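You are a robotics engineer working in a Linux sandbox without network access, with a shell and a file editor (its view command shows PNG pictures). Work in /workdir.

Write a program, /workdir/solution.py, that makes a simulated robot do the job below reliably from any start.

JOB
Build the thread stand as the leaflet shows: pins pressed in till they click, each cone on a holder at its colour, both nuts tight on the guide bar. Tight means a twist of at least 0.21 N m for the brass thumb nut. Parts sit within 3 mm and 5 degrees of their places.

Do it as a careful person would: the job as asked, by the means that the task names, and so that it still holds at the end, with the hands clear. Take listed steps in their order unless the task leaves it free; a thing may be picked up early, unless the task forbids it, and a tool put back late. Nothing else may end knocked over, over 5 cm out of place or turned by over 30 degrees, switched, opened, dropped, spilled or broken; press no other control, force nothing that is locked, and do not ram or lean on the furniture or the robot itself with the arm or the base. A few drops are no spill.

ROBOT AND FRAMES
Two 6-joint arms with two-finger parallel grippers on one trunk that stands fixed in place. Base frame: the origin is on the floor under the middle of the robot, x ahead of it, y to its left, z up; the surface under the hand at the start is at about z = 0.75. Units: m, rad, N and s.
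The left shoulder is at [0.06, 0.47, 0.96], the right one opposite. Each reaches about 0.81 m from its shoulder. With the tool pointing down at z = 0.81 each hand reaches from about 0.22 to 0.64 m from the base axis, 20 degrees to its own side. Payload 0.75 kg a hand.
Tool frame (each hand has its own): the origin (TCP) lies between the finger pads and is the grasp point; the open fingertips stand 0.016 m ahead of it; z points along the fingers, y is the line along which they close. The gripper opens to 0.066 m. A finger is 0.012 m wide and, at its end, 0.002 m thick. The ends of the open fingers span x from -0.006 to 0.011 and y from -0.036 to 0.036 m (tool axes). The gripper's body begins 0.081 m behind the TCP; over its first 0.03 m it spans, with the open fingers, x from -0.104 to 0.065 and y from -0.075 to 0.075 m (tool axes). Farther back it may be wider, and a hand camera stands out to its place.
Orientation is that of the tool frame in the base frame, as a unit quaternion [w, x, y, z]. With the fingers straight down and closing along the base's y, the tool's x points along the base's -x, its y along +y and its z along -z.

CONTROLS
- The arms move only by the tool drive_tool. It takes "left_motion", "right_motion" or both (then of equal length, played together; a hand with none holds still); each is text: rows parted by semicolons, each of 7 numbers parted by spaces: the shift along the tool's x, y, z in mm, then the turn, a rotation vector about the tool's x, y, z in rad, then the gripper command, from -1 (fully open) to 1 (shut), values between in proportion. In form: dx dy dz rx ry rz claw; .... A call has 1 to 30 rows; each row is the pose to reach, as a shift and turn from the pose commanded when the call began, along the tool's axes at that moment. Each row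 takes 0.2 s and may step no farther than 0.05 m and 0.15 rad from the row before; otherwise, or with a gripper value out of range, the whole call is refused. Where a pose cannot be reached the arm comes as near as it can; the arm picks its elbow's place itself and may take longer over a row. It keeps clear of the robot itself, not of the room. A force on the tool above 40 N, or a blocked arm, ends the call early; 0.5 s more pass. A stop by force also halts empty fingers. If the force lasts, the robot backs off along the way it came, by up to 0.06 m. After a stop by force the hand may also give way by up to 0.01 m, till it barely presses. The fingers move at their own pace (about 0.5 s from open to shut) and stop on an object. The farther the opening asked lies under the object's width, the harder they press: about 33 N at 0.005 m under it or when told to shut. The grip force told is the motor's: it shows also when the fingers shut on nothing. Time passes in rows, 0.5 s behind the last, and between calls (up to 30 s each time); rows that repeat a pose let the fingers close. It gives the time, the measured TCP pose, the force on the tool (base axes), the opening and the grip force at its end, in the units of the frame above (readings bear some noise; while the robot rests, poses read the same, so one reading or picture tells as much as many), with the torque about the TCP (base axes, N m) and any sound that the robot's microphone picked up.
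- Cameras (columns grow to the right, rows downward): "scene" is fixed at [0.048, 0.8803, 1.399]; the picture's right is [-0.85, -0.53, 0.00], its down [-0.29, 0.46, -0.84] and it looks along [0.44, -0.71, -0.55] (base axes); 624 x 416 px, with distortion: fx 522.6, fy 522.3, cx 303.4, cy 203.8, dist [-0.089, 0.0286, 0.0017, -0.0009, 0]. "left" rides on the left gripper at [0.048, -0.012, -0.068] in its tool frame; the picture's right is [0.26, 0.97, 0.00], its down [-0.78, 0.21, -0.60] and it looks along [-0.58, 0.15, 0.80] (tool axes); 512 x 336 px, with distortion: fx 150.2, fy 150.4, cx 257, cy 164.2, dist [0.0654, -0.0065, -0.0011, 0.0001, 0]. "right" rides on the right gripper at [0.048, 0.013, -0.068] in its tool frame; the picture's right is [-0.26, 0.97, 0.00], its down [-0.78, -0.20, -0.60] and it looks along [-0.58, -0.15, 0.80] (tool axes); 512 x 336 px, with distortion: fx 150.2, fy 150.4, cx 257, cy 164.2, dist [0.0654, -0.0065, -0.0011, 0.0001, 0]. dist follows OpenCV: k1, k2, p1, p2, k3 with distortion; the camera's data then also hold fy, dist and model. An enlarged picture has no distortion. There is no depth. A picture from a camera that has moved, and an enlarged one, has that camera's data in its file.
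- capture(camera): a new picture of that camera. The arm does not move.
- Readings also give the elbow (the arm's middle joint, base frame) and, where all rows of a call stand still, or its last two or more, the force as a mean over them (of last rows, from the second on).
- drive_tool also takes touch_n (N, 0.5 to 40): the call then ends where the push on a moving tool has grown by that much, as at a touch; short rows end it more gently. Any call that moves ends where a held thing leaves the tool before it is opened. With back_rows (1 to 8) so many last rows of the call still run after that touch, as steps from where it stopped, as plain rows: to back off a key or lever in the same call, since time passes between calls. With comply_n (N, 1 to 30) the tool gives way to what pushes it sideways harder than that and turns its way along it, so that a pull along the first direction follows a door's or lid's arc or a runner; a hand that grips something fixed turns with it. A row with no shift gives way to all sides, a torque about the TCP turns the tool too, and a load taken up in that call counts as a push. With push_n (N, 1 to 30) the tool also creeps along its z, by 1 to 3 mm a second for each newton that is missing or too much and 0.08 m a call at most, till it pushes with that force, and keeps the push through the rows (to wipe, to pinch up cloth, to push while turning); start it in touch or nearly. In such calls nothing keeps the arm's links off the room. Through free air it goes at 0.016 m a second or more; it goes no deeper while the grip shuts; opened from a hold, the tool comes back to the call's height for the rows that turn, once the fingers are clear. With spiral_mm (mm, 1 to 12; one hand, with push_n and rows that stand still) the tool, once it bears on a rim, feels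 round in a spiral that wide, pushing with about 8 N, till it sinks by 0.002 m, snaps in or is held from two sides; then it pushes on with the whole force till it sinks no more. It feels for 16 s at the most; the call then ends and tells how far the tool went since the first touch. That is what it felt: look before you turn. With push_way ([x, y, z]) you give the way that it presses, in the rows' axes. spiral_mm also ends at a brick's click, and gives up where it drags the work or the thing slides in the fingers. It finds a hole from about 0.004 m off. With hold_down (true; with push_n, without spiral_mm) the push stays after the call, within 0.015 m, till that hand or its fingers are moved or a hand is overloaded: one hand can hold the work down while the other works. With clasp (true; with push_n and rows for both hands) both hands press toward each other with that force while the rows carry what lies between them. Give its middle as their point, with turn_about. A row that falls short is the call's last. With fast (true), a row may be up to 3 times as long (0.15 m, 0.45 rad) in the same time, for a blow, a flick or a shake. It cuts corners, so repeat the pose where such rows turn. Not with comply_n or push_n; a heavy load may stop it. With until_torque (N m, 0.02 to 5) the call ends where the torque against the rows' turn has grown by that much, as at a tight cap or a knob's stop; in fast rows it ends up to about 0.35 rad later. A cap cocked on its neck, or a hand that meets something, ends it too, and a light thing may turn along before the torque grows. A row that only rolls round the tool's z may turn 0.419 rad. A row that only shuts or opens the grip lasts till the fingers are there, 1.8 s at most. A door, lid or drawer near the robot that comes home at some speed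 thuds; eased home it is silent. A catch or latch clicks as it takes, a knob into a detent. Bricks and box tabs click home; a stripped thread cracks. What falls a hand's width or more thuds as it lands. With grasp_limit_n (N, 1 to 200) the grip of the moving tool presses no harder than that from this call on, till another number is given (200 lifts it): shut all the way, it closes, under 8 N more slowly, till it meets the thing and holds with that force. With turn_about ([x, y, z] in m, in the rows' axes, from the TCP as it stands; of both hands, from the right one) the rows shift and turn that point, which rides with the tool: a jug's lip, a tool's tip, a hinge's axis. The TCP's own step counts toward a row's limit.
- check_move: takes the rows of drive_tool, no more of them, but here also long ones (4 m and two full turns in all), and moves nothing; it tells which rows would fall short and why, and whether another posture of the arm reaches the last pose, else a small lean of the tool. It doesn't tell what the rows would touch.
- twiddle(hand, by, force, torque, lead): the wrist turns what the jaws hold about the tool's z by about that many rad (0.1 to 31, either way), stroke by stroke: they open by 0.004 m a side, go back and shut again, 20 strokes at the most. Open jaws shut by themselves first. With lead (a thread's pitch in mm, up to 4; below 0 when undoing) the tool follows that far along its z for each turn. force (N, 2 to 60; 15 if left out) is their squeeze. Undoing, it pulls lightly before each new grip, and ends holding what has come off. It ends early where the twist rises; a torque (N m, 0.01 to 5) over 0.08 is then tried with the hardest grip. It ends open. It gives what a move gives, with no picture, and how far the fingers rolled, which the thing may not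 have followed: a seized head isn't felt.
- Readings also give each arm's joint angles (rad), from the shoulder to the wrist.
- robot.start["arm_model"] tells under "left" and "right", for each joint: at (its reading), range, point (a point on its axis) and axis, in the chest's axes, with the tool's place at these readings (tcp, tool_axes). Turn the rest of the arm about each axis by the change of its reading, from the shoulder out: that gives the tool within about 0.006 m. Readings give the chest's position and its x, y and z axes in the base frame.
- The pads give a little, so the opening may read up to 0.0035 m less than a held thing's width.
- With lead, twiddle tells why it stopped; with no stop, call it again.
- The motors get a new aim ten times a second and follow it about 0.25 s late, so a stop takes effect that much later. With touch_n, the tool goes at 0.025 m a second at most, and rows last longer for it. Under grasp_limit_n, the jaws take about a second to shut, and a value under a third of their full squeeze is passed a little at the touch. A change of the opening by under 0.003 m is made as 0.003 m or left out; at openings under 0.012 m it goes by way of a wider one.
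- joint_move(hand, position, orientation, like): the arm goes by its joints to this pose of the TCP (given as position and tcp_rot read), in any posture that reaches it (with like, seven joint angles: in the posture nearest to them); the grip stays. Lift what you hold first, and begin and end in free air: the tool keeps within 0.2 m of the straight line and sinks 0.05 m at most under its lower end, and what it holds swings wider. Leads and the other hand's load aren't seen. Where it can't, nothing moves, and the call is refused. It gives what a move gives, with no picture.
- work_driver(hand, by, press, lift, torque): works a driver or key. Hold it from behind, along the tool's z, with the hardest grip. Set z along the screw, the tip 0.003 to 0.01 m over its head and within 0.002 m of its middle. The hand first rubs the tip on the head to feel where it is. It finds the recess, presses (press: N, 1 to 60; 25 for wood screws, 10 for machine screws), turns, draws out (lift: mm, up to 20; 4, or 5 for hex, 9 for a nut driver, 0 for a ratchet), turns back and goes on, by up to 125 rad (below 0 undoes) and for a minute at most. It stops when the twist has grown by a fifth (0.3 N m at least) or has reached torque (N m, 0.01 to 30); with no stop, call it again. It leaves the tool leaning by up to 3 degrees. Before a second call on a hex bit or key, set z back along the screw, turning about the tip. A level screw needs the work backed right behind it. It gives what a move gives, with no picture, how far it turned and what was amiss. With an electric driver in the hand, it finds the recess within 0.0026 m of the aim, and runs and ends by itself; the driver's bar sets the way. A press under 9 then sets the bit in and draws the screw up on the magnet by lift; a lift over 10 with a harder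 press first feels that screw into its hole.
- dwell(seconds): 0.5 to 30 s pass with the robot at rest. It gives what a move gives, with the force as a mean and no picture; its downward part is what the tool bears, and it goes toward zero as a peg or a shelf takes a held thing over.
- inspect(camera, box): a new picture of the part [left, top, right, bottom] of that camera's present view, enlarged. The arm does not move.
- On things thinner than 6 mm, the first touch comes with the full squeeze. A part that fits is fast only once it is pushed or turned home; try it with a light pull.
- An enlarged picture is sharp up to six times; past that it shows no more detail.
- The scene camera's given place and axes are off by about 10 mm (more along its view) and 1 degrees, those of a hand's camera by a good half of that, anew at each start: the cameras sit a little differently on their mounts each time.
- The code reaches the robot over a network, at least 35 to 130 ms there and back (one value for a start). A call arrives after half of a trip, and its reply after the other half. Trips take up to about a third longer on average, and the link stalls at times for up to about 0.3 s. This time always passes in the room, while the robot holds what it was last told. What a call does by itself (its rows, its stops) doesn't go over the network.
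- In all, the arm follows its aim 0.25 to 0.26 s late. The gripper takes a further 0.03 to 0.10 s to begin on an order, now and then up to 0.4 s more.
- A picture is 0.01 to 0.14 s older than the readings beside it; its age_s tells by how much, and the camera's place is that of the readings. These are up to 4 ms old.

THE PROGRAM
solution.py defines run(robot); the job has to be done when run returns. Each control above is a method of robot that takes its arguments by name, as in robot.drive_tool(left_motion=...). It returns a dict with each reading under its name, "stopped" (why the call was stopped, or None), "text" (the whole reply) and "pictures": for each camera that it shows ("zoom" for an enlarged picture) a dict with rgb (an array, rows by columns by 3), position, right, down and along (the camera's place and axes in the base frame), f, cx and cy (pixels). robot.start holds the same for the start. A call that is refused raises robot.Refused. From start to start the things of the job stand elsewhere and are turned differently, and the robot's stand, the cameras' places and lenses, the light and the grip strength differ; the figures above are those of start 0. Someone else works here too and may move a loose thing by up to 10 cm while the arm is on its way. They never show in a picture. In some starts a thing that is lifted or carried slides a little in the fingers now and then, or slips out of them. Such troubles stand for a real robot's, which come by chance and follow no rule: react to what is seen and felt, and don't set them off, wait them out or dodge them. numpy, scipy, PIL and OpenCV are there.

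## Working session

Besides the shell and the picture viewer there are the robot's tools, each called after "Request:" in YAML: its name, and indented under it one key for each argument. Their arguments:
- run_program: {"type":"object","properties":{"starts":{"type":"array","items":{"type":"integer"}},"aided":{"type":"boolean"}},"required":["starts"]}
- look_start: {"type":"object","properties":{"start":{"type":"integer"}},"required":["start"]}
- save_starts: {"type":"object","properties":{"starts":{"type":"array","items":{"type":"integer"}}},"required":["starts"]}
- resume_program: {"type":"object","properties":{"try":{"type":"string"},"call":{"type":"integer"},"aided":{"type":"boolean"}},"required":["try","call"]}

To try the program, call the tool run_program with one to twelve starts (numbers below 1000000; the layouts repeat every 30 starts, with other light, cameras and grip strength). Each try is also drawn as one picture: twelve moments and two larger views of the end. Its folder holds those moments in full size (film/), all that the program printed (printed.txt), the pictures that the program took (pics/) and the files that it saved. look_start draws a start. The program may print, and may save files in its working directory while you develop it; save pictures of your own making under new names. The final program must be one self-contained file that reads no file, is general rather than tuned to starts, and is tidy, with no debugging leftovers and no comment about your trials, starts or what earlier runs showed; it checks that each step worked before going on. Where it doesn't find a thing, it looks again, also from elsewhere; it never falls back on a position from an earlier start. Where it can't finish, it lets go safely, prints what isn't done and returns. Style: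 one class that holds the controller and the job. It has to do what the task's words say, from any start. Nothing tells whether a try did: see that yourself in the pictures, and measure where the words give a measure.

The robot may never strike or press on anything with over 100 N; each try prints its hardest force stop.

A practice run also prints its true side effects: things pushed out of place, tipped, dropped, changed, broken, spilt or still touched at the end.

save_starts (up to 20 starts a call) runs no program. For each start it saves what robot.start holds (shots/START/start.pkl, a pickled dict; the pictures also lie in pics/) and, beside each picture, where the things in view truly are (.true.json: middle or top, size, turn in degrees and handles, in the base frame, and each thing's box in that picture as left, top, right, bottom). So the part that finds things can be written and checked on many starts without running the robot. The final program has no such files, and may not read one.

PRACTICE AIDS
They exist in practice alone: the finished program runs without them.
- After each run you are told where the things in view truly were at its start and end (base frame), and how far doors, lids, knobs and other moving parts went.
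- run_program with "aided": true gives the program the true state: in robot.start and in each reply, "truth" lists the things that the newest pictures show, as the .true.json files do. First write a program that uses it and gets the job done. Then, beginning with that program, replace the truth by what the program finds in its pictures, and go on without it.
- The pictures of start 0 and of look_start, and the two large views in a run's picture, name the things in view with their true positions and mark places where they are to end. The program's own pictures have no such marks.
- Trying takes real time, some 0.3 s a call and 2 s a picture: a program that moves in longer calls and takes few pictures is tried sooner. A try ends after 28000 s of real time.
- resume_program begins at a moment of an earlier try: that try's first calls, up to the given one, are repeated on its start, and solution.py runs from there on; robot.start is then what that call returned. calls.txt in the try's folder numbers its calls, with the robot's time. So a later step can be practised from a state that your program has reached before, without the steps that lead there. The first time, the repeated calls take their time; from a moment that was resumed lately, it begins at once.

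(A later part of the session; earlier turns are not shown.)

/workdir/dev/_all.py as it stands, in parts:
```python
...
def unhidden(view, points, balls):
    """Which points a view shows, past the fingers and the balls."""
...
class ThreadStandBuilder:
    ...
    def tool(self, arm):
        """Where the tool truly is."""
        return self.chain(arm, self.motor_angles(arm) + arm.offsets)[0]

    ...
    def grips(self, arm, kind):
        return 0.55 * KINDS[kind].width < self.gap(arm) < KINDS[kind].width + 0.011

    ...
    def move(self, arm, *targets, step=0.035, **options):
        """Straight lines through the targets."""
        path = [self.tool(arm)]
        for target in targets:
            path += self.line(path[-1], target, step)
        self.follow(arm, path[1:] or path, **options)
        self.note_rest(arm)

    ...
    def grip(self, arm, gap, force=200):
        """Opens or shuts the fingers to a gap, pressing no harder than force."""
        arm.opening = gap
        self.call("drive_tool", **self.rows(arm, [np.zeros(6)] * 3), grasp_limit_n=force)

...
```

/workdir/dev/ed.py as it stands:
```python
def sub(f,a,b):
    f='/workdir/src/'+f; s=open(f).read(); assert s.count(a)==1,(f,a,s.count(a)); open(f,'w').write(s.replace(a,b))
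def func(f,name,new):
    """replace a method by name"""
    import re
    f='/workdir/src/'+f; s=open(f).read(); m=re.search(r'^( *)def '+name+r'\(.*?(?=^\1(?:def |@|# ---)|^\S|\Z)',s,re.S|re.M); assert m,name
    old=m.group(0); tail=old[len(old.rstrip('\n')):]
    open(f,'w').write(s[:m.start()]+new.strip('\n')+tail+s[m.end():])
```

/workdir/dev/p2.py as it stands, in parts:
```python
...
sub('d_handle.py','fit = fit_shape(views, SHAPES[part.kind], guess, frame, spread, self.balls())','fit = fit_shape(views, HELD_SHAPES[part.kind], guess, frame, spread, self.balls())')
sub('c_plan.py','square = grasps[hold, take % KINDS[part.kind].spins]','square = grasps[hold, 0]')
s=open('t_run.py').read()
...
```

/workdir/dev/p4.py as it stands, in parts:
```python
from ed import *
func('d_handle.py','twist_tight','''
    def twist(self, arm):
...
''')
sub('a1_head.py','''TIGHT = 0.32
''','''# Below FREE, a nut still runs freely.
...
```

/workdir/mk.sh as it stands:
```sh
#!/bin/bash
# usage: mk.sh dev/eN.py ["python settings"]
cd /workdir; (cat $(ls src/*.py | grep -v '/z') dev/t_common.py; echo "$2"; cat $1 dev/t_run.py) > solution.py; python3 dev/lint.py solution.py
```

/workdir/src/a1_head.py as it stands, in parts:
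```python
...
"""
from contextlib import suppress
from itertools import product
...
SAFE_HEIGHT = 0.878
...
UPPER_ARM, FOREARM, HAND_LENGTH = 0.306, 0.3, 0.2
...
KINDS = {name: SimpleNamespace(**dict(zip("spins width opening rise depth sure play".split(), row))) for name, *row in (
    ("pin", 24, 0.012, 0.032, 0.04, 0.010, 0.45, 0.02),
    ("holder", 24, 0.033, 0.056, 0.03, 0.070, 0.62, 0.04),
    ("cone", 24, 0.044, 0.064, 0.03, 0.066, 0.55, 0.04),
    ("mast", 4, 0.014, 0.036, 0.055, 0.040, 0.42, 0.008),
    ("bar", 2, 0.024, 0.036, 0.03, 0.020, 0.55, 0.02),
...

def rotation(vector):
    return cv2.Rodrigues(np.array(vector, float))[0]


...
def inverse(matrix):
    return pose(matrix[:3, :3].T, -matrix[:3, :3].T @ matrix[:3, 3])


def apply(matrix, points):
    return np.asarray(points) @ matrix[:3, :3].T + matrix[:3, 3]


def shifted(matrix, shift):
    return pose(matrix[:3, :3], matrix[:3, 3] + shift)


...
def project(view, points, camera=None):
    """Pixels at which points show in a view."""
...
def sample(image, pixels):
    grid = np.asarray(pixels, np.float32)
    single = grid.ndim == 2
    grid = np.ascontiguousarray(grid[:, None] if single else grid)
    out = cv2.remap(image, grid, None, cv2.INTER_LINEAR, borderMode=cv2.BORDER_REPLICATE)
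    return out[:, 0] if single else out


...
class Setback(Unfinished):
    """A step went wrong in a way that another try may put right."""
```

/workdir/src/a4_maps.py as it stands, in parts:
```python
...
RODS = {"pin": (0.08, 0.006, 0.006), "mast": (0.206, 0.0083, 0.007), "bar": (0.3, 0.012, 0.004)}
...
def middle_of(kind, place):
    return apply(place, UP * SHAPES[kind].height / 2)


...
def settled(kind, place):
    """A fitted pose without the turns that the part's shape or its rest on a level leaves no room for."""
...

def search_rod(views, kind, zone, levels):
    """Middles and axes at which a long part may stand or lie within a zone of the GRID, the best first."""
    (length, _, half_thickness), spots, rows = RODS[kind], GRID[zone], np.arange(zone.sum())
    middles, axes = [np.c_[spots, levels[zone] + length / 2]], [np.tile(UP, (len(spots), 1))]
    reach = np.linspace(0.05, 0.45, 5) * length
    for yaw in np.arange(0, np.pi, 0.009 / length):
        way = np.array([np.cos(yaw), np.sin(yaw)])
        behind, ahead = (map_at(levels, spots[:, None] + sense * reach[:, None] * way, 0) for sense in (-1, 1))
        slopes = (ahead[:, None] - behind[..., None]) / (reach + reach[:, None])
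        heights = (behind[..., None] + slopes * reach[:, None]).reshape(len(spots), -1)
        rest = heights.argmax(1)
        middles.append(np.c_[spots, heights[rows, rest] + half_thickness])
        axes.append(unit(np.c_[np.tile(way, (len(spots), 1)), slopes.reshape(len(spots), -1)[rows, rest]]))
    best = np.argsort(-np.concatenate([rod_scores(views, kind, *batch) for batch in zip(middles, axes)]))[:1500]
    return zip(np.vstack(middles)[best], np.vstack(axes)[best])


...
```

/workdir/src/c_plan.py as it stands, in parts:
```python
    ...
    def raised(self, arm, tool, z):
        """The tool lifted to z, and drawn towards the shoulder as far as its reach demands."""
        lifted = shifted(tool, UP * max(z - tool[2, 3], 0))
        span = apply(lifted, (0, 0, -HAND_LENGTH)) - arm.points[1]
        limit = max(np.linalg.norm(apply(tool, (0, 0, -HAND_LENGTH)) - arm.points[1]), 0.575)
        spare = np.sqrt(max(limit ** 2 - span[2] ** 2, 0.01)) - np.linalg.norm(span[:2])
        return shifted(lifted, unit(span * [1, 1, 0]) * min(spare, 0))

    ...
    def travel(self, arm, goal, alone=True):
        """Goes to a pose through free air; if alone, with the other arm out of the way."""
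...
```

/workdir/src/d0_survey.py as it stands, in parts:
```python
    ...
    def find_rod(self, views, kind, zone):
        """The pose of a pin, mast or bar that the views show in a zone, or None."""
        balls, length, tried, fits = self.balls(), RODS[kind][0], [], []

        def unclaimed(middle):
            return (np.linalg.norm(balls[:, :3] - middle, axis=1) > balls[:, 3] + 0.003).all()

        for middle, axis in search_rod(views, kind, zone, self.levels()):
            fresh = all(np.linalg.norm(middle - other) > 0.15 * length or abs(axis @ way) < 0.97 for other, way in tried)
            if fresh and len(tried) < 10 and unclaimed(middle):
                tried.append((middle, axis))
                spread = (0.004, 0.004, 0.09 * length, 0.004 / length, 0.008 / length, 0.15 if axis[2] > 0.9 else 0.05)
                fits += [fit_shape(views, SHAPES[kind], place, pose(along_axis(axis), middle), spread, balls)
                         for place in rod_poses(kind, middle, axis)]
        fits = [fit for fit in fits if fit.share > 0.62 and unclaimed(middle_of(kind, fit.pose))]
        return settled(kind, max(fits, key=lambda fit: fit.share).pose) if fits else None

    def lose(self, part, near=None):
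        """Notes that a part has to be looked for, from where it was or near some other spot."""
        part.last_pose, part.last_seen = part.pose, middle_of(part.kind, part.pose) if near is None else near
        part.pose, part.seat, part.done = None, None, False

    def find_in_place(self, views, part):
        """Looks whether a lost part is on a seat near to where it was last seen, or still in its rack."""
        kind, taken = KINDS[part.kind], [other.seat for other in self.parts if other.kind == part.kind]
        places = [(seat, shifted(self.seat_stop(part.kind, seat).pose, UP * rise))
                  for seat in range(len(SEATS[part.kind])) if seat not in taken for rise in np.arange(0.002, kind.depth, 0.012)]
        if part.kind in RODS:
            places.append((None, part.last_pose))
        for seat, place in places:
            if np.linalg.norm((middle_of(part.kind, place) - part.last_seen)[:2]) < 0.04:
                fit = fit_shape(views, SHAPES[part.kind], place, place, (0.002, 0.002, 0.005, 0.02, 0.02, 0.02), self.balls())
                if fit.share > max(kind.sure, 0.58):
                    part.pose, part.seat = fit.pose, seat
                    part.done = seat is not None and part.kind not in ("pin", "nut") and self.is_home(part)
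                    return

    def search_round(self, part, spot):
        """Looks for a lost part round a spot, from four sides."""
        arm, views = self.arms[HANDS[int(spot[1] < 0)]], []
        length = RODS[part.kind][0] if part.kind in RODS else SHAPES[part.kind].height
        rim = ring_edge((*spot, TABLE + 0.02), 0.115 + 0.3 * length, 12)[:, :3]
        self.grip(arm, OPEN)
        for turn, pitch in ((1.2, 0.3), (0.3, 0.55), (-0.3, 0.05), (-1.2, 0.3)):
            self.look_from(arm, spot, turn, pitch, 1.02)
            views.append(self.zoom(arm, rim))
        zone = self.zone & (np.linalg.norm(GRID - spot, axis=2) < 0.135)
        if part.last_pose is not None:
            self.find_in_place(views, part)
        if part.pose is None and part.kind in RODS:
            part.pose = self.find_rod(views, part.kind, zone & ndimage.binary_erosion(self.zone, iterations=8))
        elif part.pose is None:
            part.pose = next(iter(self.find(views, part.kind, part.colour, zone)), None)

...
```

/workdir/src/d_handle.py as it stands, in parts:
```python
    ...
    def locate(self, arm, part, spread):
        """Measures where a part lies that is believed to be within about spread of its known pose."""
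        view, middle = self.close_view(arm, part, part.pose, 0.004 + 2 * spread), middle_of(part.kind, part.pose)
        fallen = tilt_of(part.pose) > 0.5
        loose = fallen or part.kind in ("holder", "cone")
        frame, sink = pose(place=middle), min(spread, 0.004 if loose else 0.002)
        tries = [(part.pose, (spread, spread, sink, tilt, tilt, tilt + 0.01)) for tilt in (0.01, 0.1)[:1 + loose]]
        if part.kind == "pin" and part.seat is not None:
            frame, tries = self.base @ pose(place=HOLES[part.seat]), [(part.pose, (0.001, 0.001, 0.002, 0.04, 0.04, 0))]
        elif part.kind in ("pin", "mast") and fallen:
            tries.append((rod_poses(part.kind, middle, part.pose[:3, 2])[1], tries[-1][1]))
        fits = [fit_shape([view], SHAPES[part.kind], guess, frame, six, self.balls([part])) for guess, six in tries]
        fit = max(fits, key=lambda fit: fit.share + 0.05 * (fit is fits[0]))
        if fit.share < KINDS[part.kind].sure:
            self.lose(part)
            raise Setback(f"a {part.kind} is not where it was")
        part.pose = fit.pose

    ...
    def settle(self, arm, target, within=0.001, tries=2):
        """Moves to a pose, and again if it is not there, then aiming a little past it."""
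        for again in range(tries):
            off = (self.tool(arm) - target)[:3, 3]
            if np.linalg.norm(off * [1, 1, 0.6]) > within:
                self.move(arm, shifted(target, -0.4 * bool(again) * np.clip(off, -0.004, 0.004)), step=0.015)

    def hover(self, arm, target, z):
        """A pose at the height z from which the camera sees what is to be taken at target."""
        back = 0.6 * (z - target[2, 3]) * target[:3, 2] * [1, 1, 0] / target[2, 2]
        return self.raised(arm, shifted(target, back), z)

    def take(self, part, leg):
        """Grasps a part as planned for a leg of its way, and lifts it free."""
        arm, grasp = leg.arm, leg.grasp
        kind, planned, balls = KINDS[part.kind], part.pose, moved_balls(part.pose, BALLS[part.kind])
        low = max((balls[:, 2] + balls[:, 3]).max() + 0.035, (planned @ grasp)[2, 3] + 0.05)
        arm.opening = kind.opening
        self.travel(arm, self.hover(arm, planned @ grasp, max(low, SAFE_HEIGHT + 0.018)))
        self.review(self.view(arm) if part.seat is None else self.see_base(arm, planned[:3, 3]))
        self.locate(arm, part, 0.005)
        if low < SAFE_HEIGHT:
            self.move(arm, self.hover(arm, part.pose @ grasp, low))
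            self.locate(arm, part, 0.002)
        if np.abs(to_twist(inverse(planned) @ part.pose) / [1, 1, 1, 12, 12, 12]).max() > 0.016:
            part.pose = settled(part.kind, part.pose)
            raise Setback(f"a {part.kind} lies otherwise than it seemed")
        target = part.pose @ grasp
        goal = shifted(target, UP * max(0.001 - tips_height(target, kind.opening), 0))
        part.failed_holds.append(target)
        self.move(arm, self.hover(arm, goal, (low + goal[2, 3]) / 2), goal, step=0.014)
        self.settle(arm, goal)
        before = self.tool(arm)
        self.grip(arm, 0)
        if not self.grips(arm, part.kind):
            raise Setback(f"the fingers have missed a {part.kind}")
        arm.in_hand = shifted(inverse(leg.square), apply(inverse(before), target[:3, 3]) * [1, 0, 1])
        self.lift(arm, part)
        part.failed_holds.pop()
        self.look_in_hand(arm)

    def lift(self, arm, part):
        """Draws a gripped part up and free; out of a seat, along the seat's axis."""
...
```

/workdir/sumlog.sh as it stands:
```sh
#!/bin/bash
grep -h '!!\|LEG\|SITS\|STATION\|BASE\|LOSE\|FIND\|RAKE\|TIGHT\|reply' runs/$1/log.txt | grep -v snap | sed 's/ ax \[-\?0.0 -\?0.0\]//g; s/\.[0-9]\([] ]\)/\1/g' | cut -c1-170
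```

```bash
cd /workdir && ./sumlog.sh 060_start120 | head -12; grep -n ' c2[4-7][0-9] ' runs/060_start120/log.txt | grep '#\|!!\|travel' | cut -c1-150 | tail -14
```

```text
458 c241  LEG pin [359 112 772] ax [-53 -19] yaw -160 cost 18 left grasp 42 [20 -1 0] to None [538 158 756] ax [-40 -40] yaw -18
467 c245   LOSE pin grey None [359 112 772] ax [-53 -19] yaw -160
467 c245 !! Setback a pin is not where it was
485 c256   FIND pin 68 None
512 c266   FIND pin 71 [449 22 750] ax [39 41] yaw 46
512 c268  LEG pin [359 113 773] ax [-53 -21] yaw 22 cost 18 left grasp 42 [22 2 0] to None [528 208 756] ax [-40 -40] yaw -18
528 c271   LOSE pin grey None [359 113 773] ax [-53 -21] yaw 22
528 c271 !! Setback a pin is not where it was
546 c282   FIND pin 77 None
573 c292   FIND pin 80 None
601 c302   FIND pin 83 None
628 c312   FIND pin 86 None
20:502 c259     travel left [0.404 0.092 1.020] [29 17 0] err [0.8 0.6 1.4] [0.1 -0.3 -0.2] F [-5 9 -3] gap 0.0659
21:506 c261     travel left [0.345 0.181 1.020] [-23 32 0] err [-0.4 -0.8 -0.4] [-0.2 0.1 -0.0] F [4 -5 1] gap 0.0659
22:509 c263     travel left [0.458 0.158 1.020] [-57 3 0] err [-0.3 -0.1 0.8] [-0.1 -0.1 0.1] F [-7 5 -4] gap 0.0659
23:512 c265     travel left [0.495 0.203 1.020] [-109 17 0] err [2.0 -1.3 1.4] [-0.2 -0.2 0.0] F [2 -1 1] gap 0.0659
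24:512 c266       #69 pin [348.7 115.7 765.7] ax [-0.1 0.1] yaw 91 sh 0.24 mv [1.3 -0.0 7.7]
25:512 c266       #70 pin [350.4 115.8 771.2] ax [-53.9 -19.3] yaw -160 sh 0.31 mv [-9.3 3.2 -1.1]
29:528 c269     travel left [0.318 0.097 0.896] [22 2 0] err [-0.6 0.7 1.5] [-0.0 0.1 0.1] F [4 -6 -0] gap 0.0321
30:528 c271       #72 pin [348.8 116.5 768.1] ax [-53.0 -21.8] yaw 22 sh 0.37 mv [-10.6 3.5 -4.9]
31:528 c271       #73 pin [350.1 118.5 763.7] ax [-48.8 -29.5] yaw -157 sh 0.32 mv [-9.3 5.4 -9.3]
32:528 c271       #74 pin [276.2 80.5 772.3] ax [51.5 25.0] yaw 27 sh 0.33 mv [-8.9 -2.9 1.5]
34:528 c271 !! Setback a pin is not where it was
38:536 c275     travel left [0.260 0.090 1.020] [14 17 0] err [0.6 1.4 -1.9] [0.4 -0.1 0.1] F [3 -7 -0] gap 0.0659
39:539 c277     travel left [0.260 0.212 1.020] [-38 32 0] err [-0.9 -0.5 -1.0] [0.0 -0.1 0.2] F [2 -4 2] gap 0.0659
40:542 c279     travel left [0.330 0.118 1.020] [-72 3 0] err [1.0 0.5 0.3] [-0.1 -0.1 -0.2] F [-5 6 -2] gap 0.0659
```

```bash
cd /workdir/dev && cat > /tmp/e1.py <<'E'
from ed import *
sub('c_plan.py',"limit = max(np.linalg.norm(apply(tool, (0, 0, -HAND_LENGTH)) - arm.points[1]), 0.575)","limit = np.clip(np.linalg.norm(apply(tool, (0, 0, -HAND_LENGTH)) - arm.points[1]), 0.575, 0.589)")
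sub('a1_head.py',"from contextlib import suppress","from contextlib import contextmanager, suppress")
sub('a1_head.py','''def rotation(vector):''','''@contextmanager
def trying_hold(part, tool):
    """Leaves a hold noted as failed, unless the steps within come to their end."""
    part.failed_holds.append(tool)
    yield
    part.failed_holds.pop()


def rotation(vector):''')
sub('d_handle.py','''        self.travel(arm, self.hover(arm, planned @ grasp, max(low, SAFE_HEIGHT + 0.018)))
''','''        with trying_hold(part, planned @ grasp):
            self.travel(arm, self.hover(arm, planned @ grasp, max(low, SAFE_HEIGHT + 0.018)))
''')
sub('d_handle.py','''        part.failed_holds.append(target)
        self.move(arm, self.hover(arm, goal, (low + goal[2, 3]) / 2), goal, step=0.014)
        self.settle(arm, goal)
        before = self.tool(arm)
        self.grip(arm, 0)
        if not self.grips(arm, part.kind):
            raise Setback(f"the fingers have missed a {part.kind}")
        arm.in_hand = shifted(inverse(leg.square), apply(inverse(before), target[:3, 3]) * [1, 0, 1])
        self.lift(arm, part)
        part.failed_holds.pop()
''','''        with trying_hold(part, target):
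            self.move(arm, self.hover(arm, goal, (low + goal[2, 3]) / 2), goal, step=0.014)
            self.settle(arm, goal)
            before = self.tool(arm)
            self.grip(arm, 0)
            if not self.grips(arm, part.kind):
                raise Setback(f"the fingers have missed a {part.kind}")
            arm.in_hand = shifted(inverse(leg.square), apply(inverse(before), target[:3, 3]) * [1, 0, 1])
            self.lift(arm, part)
''')
sub('a4_maps.py','''def search_rod(''','''def end_contrast(views, kind, place):
    """How much the colour changes past the less distinct end of a long part."""
    steps, contrasts = RODS[kind][0] / 2 + np.r_[np.linspace(-0.026, -0.003, 5), np.linspace(0.005, 0.014, 4)], []
    for way in (-1, 1):
        points = middle_of(kind, place) + way * steps[:, None] * place[:3, 0 if kind == "bar" else 2]
        colours = [sample(cv2.GaussianBlur(view.rgb, (0, 0), 2), project(view, points)) / view.white.mean()
                   for view in views if unhidden(view, points, ()).all()]
        contrasts.append(np.median([np.linalg.norm(np.median(row[:5], 0) - np.median(row[5:], 0)) for row in colours] or 0))
    return min(contrasts)


def search_rod(''')
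sub('d0_survey.py','''        fits = [fit for fit in fits if fit.share > 0.62 and unclaimed(middle_of(kind, fit.pose))]
        return settled(kind, max(fits, key=lambda fit: fit.share).pose) if fits else None
''','''        fits = [fit for fit in fits if fit.share > 0.6 and unclaimed(middle_of(kind, fit.pose))]
        merits = [fit.share + min(end_contrast(views, kind, fit.pose), 0.2) for fit in fits]
        return settled(kind, fits[np.argmax(merits)].pose) if fits and max(merits) > 0.76 else None
''')
sub('d0_survey.py','''            if np.linalg.norm((middle_of(part.kind, place) - part.last_seen)[:2]) < 0.04:
''','''            if max(np.linalg.norm(middle_of(part.kind, place)[:2] - near) for near in (part.last_seen[:2], spot)) < 0.04:
''')
sub('d0_survey.py','def find_in_place(self, views, part):','def find_in_place(self, views, part, spot):')
sub('d0_survey.py','self.find_in_place(views, part)','self.find_in_place(views, part, spot)')
sub('d_handle.py','''        if fit.share < KINDS[part.kind].sure:
            self.lose(part)''','''        if fit.share < (0.6 if fallen and part.kind in RODS else KINDS[part.kind].sure):
            self.lose(part)''')
E
python3 - <<'E'
import sys; sys.path.insert(0,'/workdir/dev'); exec(open('/tmp/e1.py').read())
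E
cd /workdir; grep -h '#[0-9]* pin' runs/059_start120/log.txt runs/060_start120/log.txt | awk '{print}' | grep -v 'ax \[-\?[0-9]\.[0-9] -\?[0-9]\.[0-9]\]' | cut -c1-110 | head -40
```

```text
376 c179       #36 pin [359.2 113.1 771.8] ax [-53.4 -20.7] yaw -160 sh 0.79 mv [-0.3 -0.1 -1.3]
376 c179       #37 pin [359.1 113.1 772.4] ax [-53.4 -20.7] yaw 39 sh 0.87 mv [-0.3 -0.1 -0.7]
376 c179       #38 pin [282.9 83.5 777.7] ax [53.4 20.5] yaw 16 sh 0.72 mv [-1.6 -1.7 3.6]
377 c181       #39 pin [359.3 112.6 772.4] ax [-53.5 -20.6] yaw 44 sh 0.94 mv [0.2 -0.5 0.0]
377 c181       #40 pin [359.1 112.5 772.4] ax [-53.5 -20.6] yaw -110 sh 0.92 mv [-0.0 -0.6 -0.0]
377 c181       #41 pin [283.3 83.3 773.5] ax [53.5 20.6] yaw 32 sh 0.73 mv [-1.3 -0.9 3.3]
384 c186       #42 pin [359.7 111.7 811.8] ax [-53.3 -20.9] yaw -3 sh 1.00 mv [0.4 -0.0 -0.0]
388 c188       #43 pin [538.3 159.8 783.0] ax [-40.9 -40.1] yaw -40 sh 0.92 mv [-0.4 -0.2 -0.9]
394 c193       #44 pin [538.3 159.0 756.6] ax [-40.4 -40.7] yaw -136 sh 0.86 mv [0.4 -0.1 0.6]
394 c193       #45 pin [538.3 159.0 756.6] ax [-40.3 -40.7] yaw 167 sh 0.85 mv [0.3 -0.1 0.6]
394 c193       #46 pin [482.0 101.5 762.3] ax [39.1 40.7] yaw 53 sh 0.73 mv [0.6 -1.0 6.3]
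405 c197       #47 pin [539.6 158.8 754.0] ax [-40.4 -40.6] yaw -131 sh 0.82 mv [1.3 -0.2 -2.6]
405 c197       #48 pin [539.5 158.7 753.7] ax [-40.5 -40.5] yaw -133 sh 0.82 mv [1.2 -0.3 -2.9]
405 c197       #49 pin [479.7 99.1 762.6] ax [40.0 39.6] yaw 49 sh 0.78 mv [-2.3 -3.1 5.9]
407 c199       #50 pin [538.5 158.4 756.3] ax [-40.5 -40.6] yaw -134 sh 0.81 mv [-1.1 -0.4 2.3]
407 c199       #51 pin [538.5 158.4 756.2] ax [-40.5 -40.6] yaw -146 sh 0.80 mv [-1.1 -0.4 2.2]
407 c199       #52 pin [481.0 100.8 758.6] ax [40.5 40.4] yaw 62 sh 0.69 mv [-2.2 -1.4 4.3]
413 c204       #53 pin [537.0 158.4 796.8] ax [-40.3 -40.7] yaw -177 sh 0.89 mv [0.6 0.6 -0.7]
467 c245       #63 pin [348.3 116.0 769.9] ax [-53.7 -19.9] yaw -160 sh 0.30 mv [-11.4 3.3 -2.4]
467 c245       #64 pin [349.8 117.5 764.9] ax [-49.5 -27.9] yaw -153 sh 0.32 mv [-9.9 4.8 -7.4]
467 c245       #65 pin [288.8 82.2 772.8] ax [53.1 21.5] yaw -24 sh 0.36 mv [4.2 -2.8 -1.0]
485 c256       #67 pin [356.5 112.4 771.6] ax [-53.8 -19.6] yaw -160 sh 0.16 mv [-3.2 -0.3 -0.7]
511 c266       #70 pin [351.4 116.6 770.0] ax [-54.0 -19.1] yaw -159 sh 0.31 mv [-8.3 3.9 -2.2]
525 c271       #72 pin [348.1 116.2 769.8] ax [-52.9 -22.0] yaw 22 sh 0.38 mv [-11.3 3.1 -3.2]
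525 c271       #73 pin [349.5 117.6 765.3] ax [-49.0 -29.1] yaw -155 sh 0.36 mv [-9.9 4.5 -7.7]
525 c271       #74 pin [277.7 78.0 773.6] ax [50.0 27.7] yaw 20 sh 0.31 mv [-7.4 -5.3 2.8]
542 c282       #76 pin [356.4 112.9 773.1] ax [-53.3 -20.8] yaw 22 sh 0.19 mv [-3.0 -0.2 0.1]
569 c292       #79 pin [350.2 115.7 772.2] ax [-53.4 -20.7] yaw 22 sh 0.30 mv [-9.2 2.6 -0.8]
581 c295       #81 pin [614.7 167.2 859.8] ax [21.8 2.8] yaw 6 sh 0.39 mv [0.5 14.2 0.3]
600 c306       #82 pin [616.2 155.6 852.7] ax [22.1 2.4] yaw 5 sh 0.45 mv [2.0 2.7 -6.8]
624 c315       #84 pin [612.3 152.1 857.5] ax [21.8 1.9] yaw 5 sh 0.62 mv [-1.9 -0.8 -2.0]
630 c318       #85 pin [616.7 143.8 858.3] ax [21.8 1.9] yaw 5 sh 0.32 mv [4.4 -8.3 0.9]
650 c329       #86 pin [605.6 146.8 853.4] ax [21.3 1.8] yaw 5 sh 0.52 mv [-6.7 -5.2 -4.0]
674 c338       #88 pin [611.7 151.4 857.4] ax [21.8 1.9] yaw 5 sh 0.72 mv [-0.6 -0.7 -0.0]
679 c341       #89 pin [616.5 143.4 857.7] ax [21.7 1.9] yaw 5 sh 0.36 mv [4.8 -8.0 0.2]
699 c352       #90 pin [604.7 147.3 854.1] ax [21.7 1.7] yaw 5 sh 0.53 mv [-7.0 -4.1 -3.4]
710 c355       #92 pin [648.1 243.4 914.1] ax [12.2 8.6] yaw 35 sh 0.47 mv [3.7 -4.3 1.9]
721 c364       #93 pin [658.5 233.4 913.3] ax [12.2 7.9] yaw 34 sh 0.45 mv [10.4 -10.0 -0.8]
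733 c373       #94 pin [660.6 229.3 913.8] ax [11.8 7.2] yaw 34 sh 0.47 mv [2.1 -4.1 0.5]
744 c382       #95 pin [650.2 218.3 917.8] ax [11.8 7.1] yaw 34 sh 0.33 mv [-10.3 -11.0 4.1]
```

```bash
cd /workdir/dev && python3 - <<'E'
from ed import *
sub('d0_survey.py','''            if max(np.linalg.norm(middle_of(part.kind, place)[:2] - near) for near in (part.last_seen[:2], spot)) < 0.04:
''','''            if np.linalg.norm((middle_of(part.kind, place) - part.last_seen)[:2]) < 0.04:
''')
sub('d0_survey.py','def find_in_place(self, views, part, spot):','def find_in_place(self, views, part):')
sub('d0_survey.py','''        if part.last_pose is not None:
            self.find_in_place(views, part, spot)''','''        if part.last_pose is not None and np.allclose(spot, part.last_seen[:2]):
            self.find_in_place(views, part)''')
sub('d_handle.py','(0.6 if fallen and','(0.66 if fallen and')
E
cd /workdir; ./mk.sh dev/dropfull.py "SEED=7; DROPS=dict(holder=[None,0.9],pin=[None,None,0.8],mast=[None,0.5],nut=[0.6])"
```

```text
ok 2354 lines
```

Request:
run_program:
  starts: [120,127]

```text
start 120: the program ran to its end; ended at 1270 s after 823 calls; force stops 0; side effects: none; picture: runs/061_start120/film.png
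truly, at the start (base frame, m): thread stand base middle [0.552, 0.068, 0.778], turned 83.0 degrees; cone holder middle [0.352, 0.316, 0.779], turned -89.0 degrees; red thread cone middle [0.51, 0.409, 0.811], turned -89.0 degrees; cone holder middle [0.432, 0.317, 0.779], turned -89.0 degrees; yellow thread cone middle [0.35, 0.406, 0.811], turned -89.0 degrees; cone holder middle [0.512, 0.319, 0.779], turned -89.0 degrees; green thread cone middle [0.581, 0.538, 0.772], turned 10.0 degrees; cone holder middle [0.598, 0.295, 0.779], turned 15.0 degrees; blue thread cone middle [0.504, 0.512, 0.803], turned -177.0 degrees; square mast middle [0.417, -0.32, 0.861], turned -91.0 degrees; square mast middle [0.417, -0.384, 0.861], turned -91.0 degrees; thread guide bar middle [0.312, -0.255, 0.772], turned -91.0 degrees; spool pin middle [0.419, -0.124, 0.8], turned -91.0 degrees; spool pin middle [0.419, -0.169, 0.8], turned -91.0 degrees; spool pin middle [0.419, -0.214, 0.8], turned -91.0 degrees; spool pin middle [0.418, -0.259, 0.8], turned -91.0 degrees
truly, at the end (base frame, m): thread stand base middle [0.333, 0.077, 0.778], turned 91.0 degrees; cone holder middle [0.346, 0.114, 0.787], turned -59.0 degrees; red thread cone middle [0.348, -0.031, 0.823], turned -149.0 degrees; cone holder middle [0.347, 0.042, 0.787], turned -170.0 degrees; yellow thread cone middle [0.346, 0.041, 0.823], turned -132.0 degrees; cone holder middle [0.345, 0.186, 0.787], turned -40.0 degrees; green thread cone middle [0.346, 0.114, 0.823], turned 37.0 degrees; cone holder middle [0.347, -0.031, 0.787], turned -72.0 degrees; blue thread cone middle [0.347, 0.184, 0.823], turned 141.0 degrees; square mast middle [0.285, 0.212, 0.869], turned -89.0 degrees; square mast middle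 [0.308, 0.165, 0.775], turned -7.0 degrees; thread guide bar middle [0.312, -0.255, 0.772], turned -91.0 degrees; brass thumb nut middle [0.365, -0.206, 0.766], turned -91.0 degrees; brass thumb nut middle [0.373, -0.259, 0.766], turned -167.0 degrees; mast board middle [0.368, -0.256, 0.768], turned -91.0 degrees; thread cone board middle [0.471, 0.363, 0.754], turned -89.0 degrees
265 c152 !! Setback TEST DROP pin
483 c285 !! Setback TEST DROP holder
820 c535 !! Setback TEST DROP mast
1027 c650 !! Setback a mast sticks above its seat
1046 c670 !! Setback the mast meets nothing where it should
1065 c690 !! Setback the mast meets nothing where it should
1084 c702 !! Setback a mast is not where it was
1270 c823 !! Unfinished a mast is out of reach
Unfinished('a mast is out of reach')
done [4, 4, 4, 1, 0, 0] wall 1572 cpu 124 sim 1270.3

start 127: the program ran to its end; ended at 599 s after 382 calls; force stops 1, the hardest at 46 N; side effects: none; picture: runs/061_start127/film.png
truly, at the start (base frame, m): thread stand base middle [0.475, -0.05, 0.778], turned -91.0 degrees; cone holder middle [0.24, 0.175, 0.779], turned -90.0 degrees; red thread cone middle [0.409, 0.376, 0.803], turned -52.0 degrees; cone holder middle [0.32, 0.175, 0.779], turned -90.0 degrees; yellow thread cone middle [0.24, 0.265, 0.811], turned -90.0 degrees; cone holder middle [0.4, 0.175, 0.779], turned -90.0 degrees; green thread cone middle [0.499, 0.35, 0.803], turned 66.0 degrees; cone holder middle [0.48, 0.175, 0.779], turned -90.0 degrees; blue thread cone middle [0.334, 0.395, 0.772], turned -14.0 degrees; square mast middle [0.327, -0.486, 0.861], turned -93.0 degrees; square mast middle [0.324, -0.55, 0.861], turned -93.0 degrees; thread guide bar middle [0.225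, -0.416, 0.772], turned -93.0 degrees; spool pin middle [0.338, -0.29, 0.8], turned -93.0 degrees; spool pin middle [0.335, -0.335, 0.8], turned -93.0 degrees; spool pin middle [0.333, -0.38, 0.8], turned -93.0 degrees; spool pin middle [0.331, -0.425, 0.8], turned -93.0 degrees
truly, at the end (base frame, m): thread stand base middle [0.348, -0.058, 0.778], turned -79.0 degrees; cone holder middle [0.24, 0.175, 0.779], turned -90.0 degrees; red thread cone middle [0.409, 0.376, 0.803], turned -52.0 degrees; cone holder middle [0.32, 0.175, 0.779], turned -90.0 degrees; yellow thread cone middle [0.24, 0.265, 0.811], turned -90.0 degrees; cone holder middle [0.4, 0.175, 0.779], turned -90.0 degrees; green thread cone middle [0.499, 0.35, 0.803], turned 66.0 degrees; cone holder middle [0.48, 0.175, 0.779], turned -90.0 degrees; blue thread cone middle [0.334, 0.395, 0.772], turned -14.0 degrees; square mast middle [0.327, -0.486, 0.861], turned -93.0 degrees; square mast middle [0.324, -0.55, 0.861], turned -93.0 degrees; thread guide bar middle [0.225, -0.416, 0.772], turned -93.0 degrees; spool pin middle [0.314, 0.045, 0.796], turned -103.0 degrees; spool pin middle [0.328, -0.025, 0.796], turned -116.0 degrees; spool pin middle [0.515, -0.218, 0.756], turned -180.0 degrees; spool pin middle [0.343, -0.097, 0.797], turned 155.0 degrees
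247 c153 !! Setback TEST DROP pin
330 c201 !! Setback a move was cut short: out of reach
338 c209 !! Setback a move was cut short: out of reach
346 c217 !! Setback a move was cut short: out of reach
433 c279 !! Setback a pin is not where it was
467 c300 !! Setback the fingers have missed a pin
473 c305 !! Setback a pin is not where it was
500 c320 !! Setback a pin is not where it was
533 c339 !! Setback a move was cut short: stopped in row 3 (right hand): the force on the tool passed its limit at 46 N (the readings are from after the stop); the commanded pose is now the measured one
541 c346 !! Setback a pin is not where it was
568 c361 !! Setback the right arm does not reach [ 0.445 -0.303  0.847]
599 c382 !! Unfinished a pin could not be fitted
Unfinished('a pin could not be fitted')
done [3, 0, 0, 0, 0, 0] wall 823 cpu 52 sim 598.7
```

```bash
cd /workdir; ./sumlog.sh 061_start120 | awk '{c=substr($2,2)+0} c>=150' | grep -v 'SITS.*True\|LEG cone' | cut -c1-140| tail -48; echo; ./sumlog.sh 061_start127 | awk '{c=substr($2,2)+0} c>=150' | cut -c1-150
```

```text
264 c151    reply drive_tool ['heard: thud']
265 c152 !! Setback TEST DROP pin
265 c152   LOSE pin grey None [421 -212 760] ax [0 0] yaw -90
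285 c163   FIND pin 48 [453 -30 750] ax [-50 -14] yaw -164
285 c163  LEG pin [422 -256 760] yaw -90 cost 4 right grasp 60 [-75 38 0] to 1 [345 41 755] yaw 17
353 c204  LEG pin [453 -30 750] ax [-50 -14] yaw -164 cost 8 right grasp 57 [-172 -10 -14] to 0 [347 -29 755] ax [-0 -0] yaw 136
400 c235  LEG holder [596 297 756] yaw 0 cost 3 left grasp 34 [-30 15 -0] to 0 [349 -32 765] yaw -119
464 c273  LEG holder [430 318 755] yaw 0 cost 3 left grasp 34 [-30 5 0] to 1 [346 42 766] ax [-0 0] yaw -59
482 c284    reply drive_tool ['heard: thud']
483 c285 !! Setback TEST DROP holder
483 c285   LOSE holder grey None [430 318 757] ax [-0 -0] yaw -0
504 c296   FIND holder grey 100 ['[459 164 751] yaw 0']
504 c296  LEG holder [459 164 751] yaw 0 cost 3 left grasp 34 [-30 5 0] to 1 [346 42 766] ax [-0 0] yaw -59
533 c317  LEG holder [349 316 756] yaw 0 cost 3 left grasp 34 [-90 -5 0] to 2 [344 114 766] ax [-0 0] yaw -59
559 c338  LEG holder [510 320 756] yaw 0 cost 3 left grasp 34 [-90 -5 0] to 3 [343 186 765] ax [-0 0] yaw -44
750 c483  LEG mast [422 -381 758] yaw -90 cost 6 right grasp 137 [90 15 0] to 0 [288 -57 764] ax [-0 -0] yaw 91
798 c524  LEG mast [288 -55 766] ax [0 -0] yaw 90 cost 3 left grasp 137 [-90 15 -0] to 1 [283 212 767] ax [-0 -0] yaw -89
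818 c534    reply drive_tool ['heard: thud']
820 c535 !! Setback TEST DROP mast
820 c535   LOSE mast grey None [288 -58 765] yaw 91
840 c546   FIND mast 206 None
869 c556   FIND mast 207 None
899 c566   FIND mast 208 None
927 c575   FIND mast 209 [391 135 760] ax [1 -57] yaw 9
927 c576  LEG mast [422 -317 758] yaw -90 cost 6 right grasp 137 [-0 15 0] to 0 [287 -57 766] ax [-0 0] yaw 91
984 c617  LEG mast [288 -58 768] ax [0 0] yaw 88 cost 3 left grasp 137 [-92 15 -0] to 1 [283 212 767] ax [-0 -0] yaw -89
1027 c650 !! Setback a mast sticks above its seat
1046 c670 !! Setback the mast meets nothing where it should
1065 c690 !! Setback the mast meets nothing where it should
1078 c699  LEG mast [454 209 749] yaw -88 cost 3 left grasp 137 [2 15 -0] to 1 [283 212 766] ax [-0 -0] yaw -89
1084 c702   LOSE mast grey None [454 209 749] yaw -88
1084 c702 !! Setback a mast is not where it was
1102 c713   FIND mast 246 [454 213 756] ax [2 -57] yaw 149
1102 c713  LEG mast [454 213 756] ax [2 -57] yaw 149 cost 21 left grasp 95 [-88 0 0] to None [267 570 757] ax [57 0] yaw 0
1137 c731  LEG mast [262 570 752] ax [57 -0] yaw 99 cost 23 left grasp 95 [-0 -0 1] to None [267 570 757] ax [57 0] yaw 0
1153 c747  LEG mast [260 567 751] ax [57 0] yaw 102 None
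1153 c747   LOSE mast grey None [260 567 751] ax [57 0] yaw 102
1171 c756  LEG mast [256 567 755] ax [57 0] yaw 91 cost 12 left grasp 102 [1 -42 1] to None [420 550 750] yaw -90
1204 c776  LEG mast [422 543 749] yaw -89 cost 3 left grasp 137 [1 15 0] to 1 [283 212 766] ax [-0 -0] yaw -89
1252 c814  LEG mast [391 135 760] ax [1 -57] yaw 9 None
1252 c814   LOSE mast grey None [391 135 760] ax [1 -57] yaw 9
1270 c823  LEG mast [390 135 760] ax [1 -57] yaw 2 None
1270 c823   RAKE mast [390 135 760] ax [1 -57] yaw 2
1270 c823 !! Unfinished a mast is out of reach

245 c152    reply drive_tool ['heard: thud']
247 c153 !! Setback TEST DROP pin
247 c153   LOSE pin grey None [331 -381 758] ax [0 -0] yaw -93
266 c164   FIND pin 50 [380 -269 755] ax [-53 21] yaw -22
266 c164  LEG pin [325 -421 760] yaw -93 cost 4 right grasp 60 [-108 38 0] to 2 [338 -96 756] ax [0 -0] yaw 146
322 c195  LEG pin [380 -269 755] ax [-53 21] yaw -22 cost 12 right grasp 57 [158 -34 0] to 3 [352 -167 755] ax [0 -0] yaw -4
330 c201    reply drive_tool ["right hand out of reach, approached as far as the arm can: row 1 (row 1: the arm would meet the robot's body; short by 
330 c201 !! Setback a move was cut short: out of reach
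334 c203  LEG pin [380 -268 755] ax [-53 21] yaw -26 cost 16 right grasp 57 [158 -34 0] to 3 [352 -167 755] ax [0 -0] yaw -4
338 c209    reply drive_tool ["right hand out of reach, approached as far as the arm can: row 1 (row 1: the arm would meet the robot's body; short by 
338 c209 !! Setback a move was cut short: out of reach
342 c211  LEG pin [380 -268 755] ax [-53 21] yaw -29 cost 20 right grasp 57 [158 -34 0] to 3 [352 -167 755] ax [0 -0] yaw -4
346 c217    reply drive_tool ["right hand out of reach, approached as far as the arm can: row 1 (row 1: the arm would meet the robot's body; short by 
346 c217 !! Setback a move was cut short: out of reach
350 c219  LEG pin [379 -268 755] ax [-53 21] yaw -30 cost 23 right grasp 42 [-22 0 -0] to None [381 -241 756] ax [40 -40] yaw 72
383 c239  LEG pin [380 -242 756] ax [40 -40] yaw 135 cost 20 right grasp 42 [-45 -3 0] to None [381 -241 756] ax [40 -40] yaw -45
410 c258  LEG pin [380 -243 755] ax [39 -41] yaw 134 cost 20 right grasp 42 [-46 -3 -0] to None [381 -241 756] ax [40 -40] yaw -45
427 c274  LEG pin [379 -242 758] ax [40 -40] yaw -45 cost 8 right grasp 57 [-45 -34 0] to 3 [352 -167 755] ax [0 -0] yaw -4
433 c279   LOSE pin grey None [383 -246 766] ax [40 -40] yaw -16
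433 c279 !! Setback a pin is not where it was
450 c290  LEG pin [382 -239 760] ax [40 -40] yaw 134 cost 8 right grasp 57 [-44 -35 0] to 3 [352 -167 755] ax [0 -0] yaw -4
467 c300 !! Setback the fingers have missed a pin
471 c302  LEG pin [383 -246 764] ax [39 -40] yaw 132 cost 13 right grasp 57 [-45 -42 0] to 3 [352 -167 755] ax [0 -0] yaw -4
473 c305   LOSE pin grey None [383 -246 764] ax [39 -40] yaw 132
473 c305 !! Setback a pin is not where it was
491 c316  LEG pin [380 -239 763] ax [41 -38] yaw 131 cost 13 right grasp 57 [-42 -41 1] to 3 [352 -167 755] ax [0 -0] yaw -4
500 c320   LOSE pin grey None [380 -239 763] ax [41 -38] yaw 131
500 c320 !! Setback a pin is not where it was
518 c331  LEG pin [380 -238 763] ax [41 -38] yaw 132 cost 13 right grasp 57 [-43 -41 1] to 3 [352 -167 755] ax [0 -0] yaw -4
533 c339    reply drive_tool ['stopped in row 3 (right hand): the force on the tool passed its limit at 46 N (the readings are from after the stop); t
533 c339 !! Setback a move was cut short: stopped in row 3 (right hand): the force on the tool passed its limit at 46 N (the readings are from after t
537 c341  LEG pin [383 -246 764] ax [39 -40] yaw 130 cost 18 right grasp 57 [-45 -45 1] to 3 [352 -167 755] ax [0 -0] yaw -4
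541 c346   LOSE pin grey None [385 -244 764] ax [39 -39] yaw 130
541 c346 !! Setback a pin is not where it was
559 c357  LEG pin [381 -239 764] ax [41 -38] yaw 130 cost 18 right grasp 57 [-42 -44 2] to 3 [352 -167 755] ax [0 -0] yaw -4
568 c361 !! Setback the right arm does not reach [ 0.445 -0.303  0.847]
572 c363  LEG pin [439 -299 750] ax [-40 40] yaw -44 cost 20 right grasp 42 [-45 -7 -0] to None [510 -170 756] ax [-0 -57] yaw 27
599 c382 !! Unfinished a pin could not be fitted
```

```bash
cd /workdir; awk '{c=substr($2,2)+0} c>=625 && c<=700' runs/061_start120/log.txt | grep -v 'base n' | cut -c1-150 | sed 's/  */ /g' | head -75
```

```text
1000 c625 grip [287.9 -55.4 900.9] F [5 -10 -0] gap 0.0133
1002 c626 move err [-0.6 0.2 0.6] [-0.0 -0.1 0.2] F [-0 -1 -4] gap 0.0133
1002 c627 #225 mast [287.3 -59.4 820.7] ax [-0.4 0.2] yaw -89 sh 0.92 mv [0.0 -1.6 0.0]
1006 c628 travel left [0.290 0.209 0.977] [-89 15 -0] err [-1.0 -0.6 -2.1] [0.0 0.5 -0.0] F [0 -1 1] gap 0.0133
1006 c631 #227 mast [287.5 204.9 840.0] ax [0.3 -0.4] yaw -89 sh 0.82 mv [0.1 -0.1 -0.0]
1006 c631 foot [4.0 -7.6 33.8]
1008 c632 move err [-0.7 -0.2 -3.0] [0.2 0.2 -0.1] F [0 -1 0] gap 0.0133
1013 c637 FELT [292.0 207.3 954.2] F [-0 0 13] gap 0.0133
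1014 c638 move err [1.1 -0.1 -0.0] [0.2 0.0 -0.0] F [4 -4 -1] gap 0.0132
1014 c640 #229 mast [293.4 202.4 815.9] ax [-6.9 7.1] yaw -90 sh 0.83 mv [-0.8 -0.9 0.1]
1014 c640 foot [9.8 -10.0 9.7]
1016 c641 move err [0.6 0.7 0.1] [-0.0 -0.1 -0.0] F [0 -0 1] gap 0.0132
1017 c644 #231 mast [292.4 205.1 812.2] ax [-7.7 7.0] yaw -90 sh 0.78 mv [0.4 0.4 0.0]
1017 c644 foot [8.9 -7.6 6.0]
1021 c647 #233 mast [280.7 217.5 801.8] ax [-7.1 6.3] yaw -89 sh 0.83 mv [-0.5 1.6 -0.3]
1021 c647 foot [-2.7 4.9 -4.4]
1026 c649 move err [0.4 -9.8 14.4] [-2.4 -1.2 0.2] F [-2 -3 20] gap 0.014
1027 c650 move err [1.2 -11.6 17.7] [-2.8 -1.8 0.2] F [-3 -3 24] gap 0.0134
1027 c650 !! Setback a mast sticks above its seat
1029 c651 move err [0.4 1.0 0.7] [0.2 0.1 0.0] F [1 -1 -3] gap 0.0133
1030 c652 travel left [0.291 0.207 0.990] [-89 15 -0] err [0.4 0.1 1.8] [0.0 -0.5 -0.1] F [-3 4 -3] gap 0.0133
1030 c655 #236 mast [289.7 217.9 844.3] ax [0.4 -4.0] yaw -89 sh 0.80 mv [-2.4 11.7 0.3]
1030 c655 foot [5.8 5.8 37.7]
1032 c656 move err [-0.3 0.7 -0.2] [0.4 0.0 -0.1] F [4 -4 -0] gap 0.0133
1046 c670 !! Setback the mast meets nothing where it should
1048 c671 move err [0.3 0.0 -0.1] [-0.1 0.1 0.1] F [1 -0 -5] gap 0.0133
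1050 c672 travel left [0.292 0.205 0.991] [-89 18 1] err [-0.2 0.1 -0.6] [0.1 0.2 0.1] F [-0 -0 2] gap 0.0133
1050 c675 #239 mast [290.7 205.2 841.9] ax [-0.1 -0.2] yaw -89 sh 0.76 mv [0.7 -0.6 -0.0]
1050 c675 foot [7.1 -7.2 35.8]
1051 c676 move err [0.0 0.0 -0.3] [0.0 0.1 0.0] F [1 -1 1] gap 0.0133
1065 c690 !! Setback the mast meets nothing where it should
1067 c691 move err [0.2 0.1 1.7] [0.0 -0.4 0.2] F [1 -1 -4] gap 0.0133
1072 c692 travel left [0.457 0.216 0.928] [-88 18 0] err [0.2 -0.3 0.1] [-0.4 0.1 -0.3] F [0 0 2] gap 0.0133
1072 c693 #241 mast [457.8 214.8 780.1] ax [-0.8 -0.1] yaw -88 sh 0.63 mv [1.9 0.1 0.0]
1072 c693 #242 mast [457.8 214.8 780.1] ax [-0.8 -0.2] yaw -88 sh 0.62 mv [1.9 0.1 0.0]
1074 c694 move err [-1.4 -0.2 -0.5] [-0.0 0.0 0.1] F [0 0 2] gap 0.0133
1075 c695 move err [0.5 -0.2 -0.7] [0.1 -0.1 0.0] F [1 -0 1] gap 0.0133
1076 c696 grip [456.3 216.9 894.5] F [-1 1 1] gap 0.0363
1078 c697 move err [0.6 -1.0 2.6] [-0.2 -0.1 -0.0] F [0 -1 -4] gap 0.0363
1078 c698 #243 mast [454.2 209.7 749.8] ax [0.0 0.6] yaw -88 sh 0.66 mv [-1.1 -6.1 -0.2]
1078 c698 ADVANCE mast 1
1078 c699 LEG mast [454.2 209.7 749.8] ax [0.0 0.0] yaw -88 cost 3.2 left grasp 137 [2 15 -0] to 1 [283.6 212.5 766.0] ax [-0.0 -0.2] yaw -89
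1084 c700 travel left [0.437 0.209 0.992] [2 15 -0] err [0.2 0.2 -0.0] [0.2 0.1 -0.1] F [0 -1 1] gap 0.0363
```

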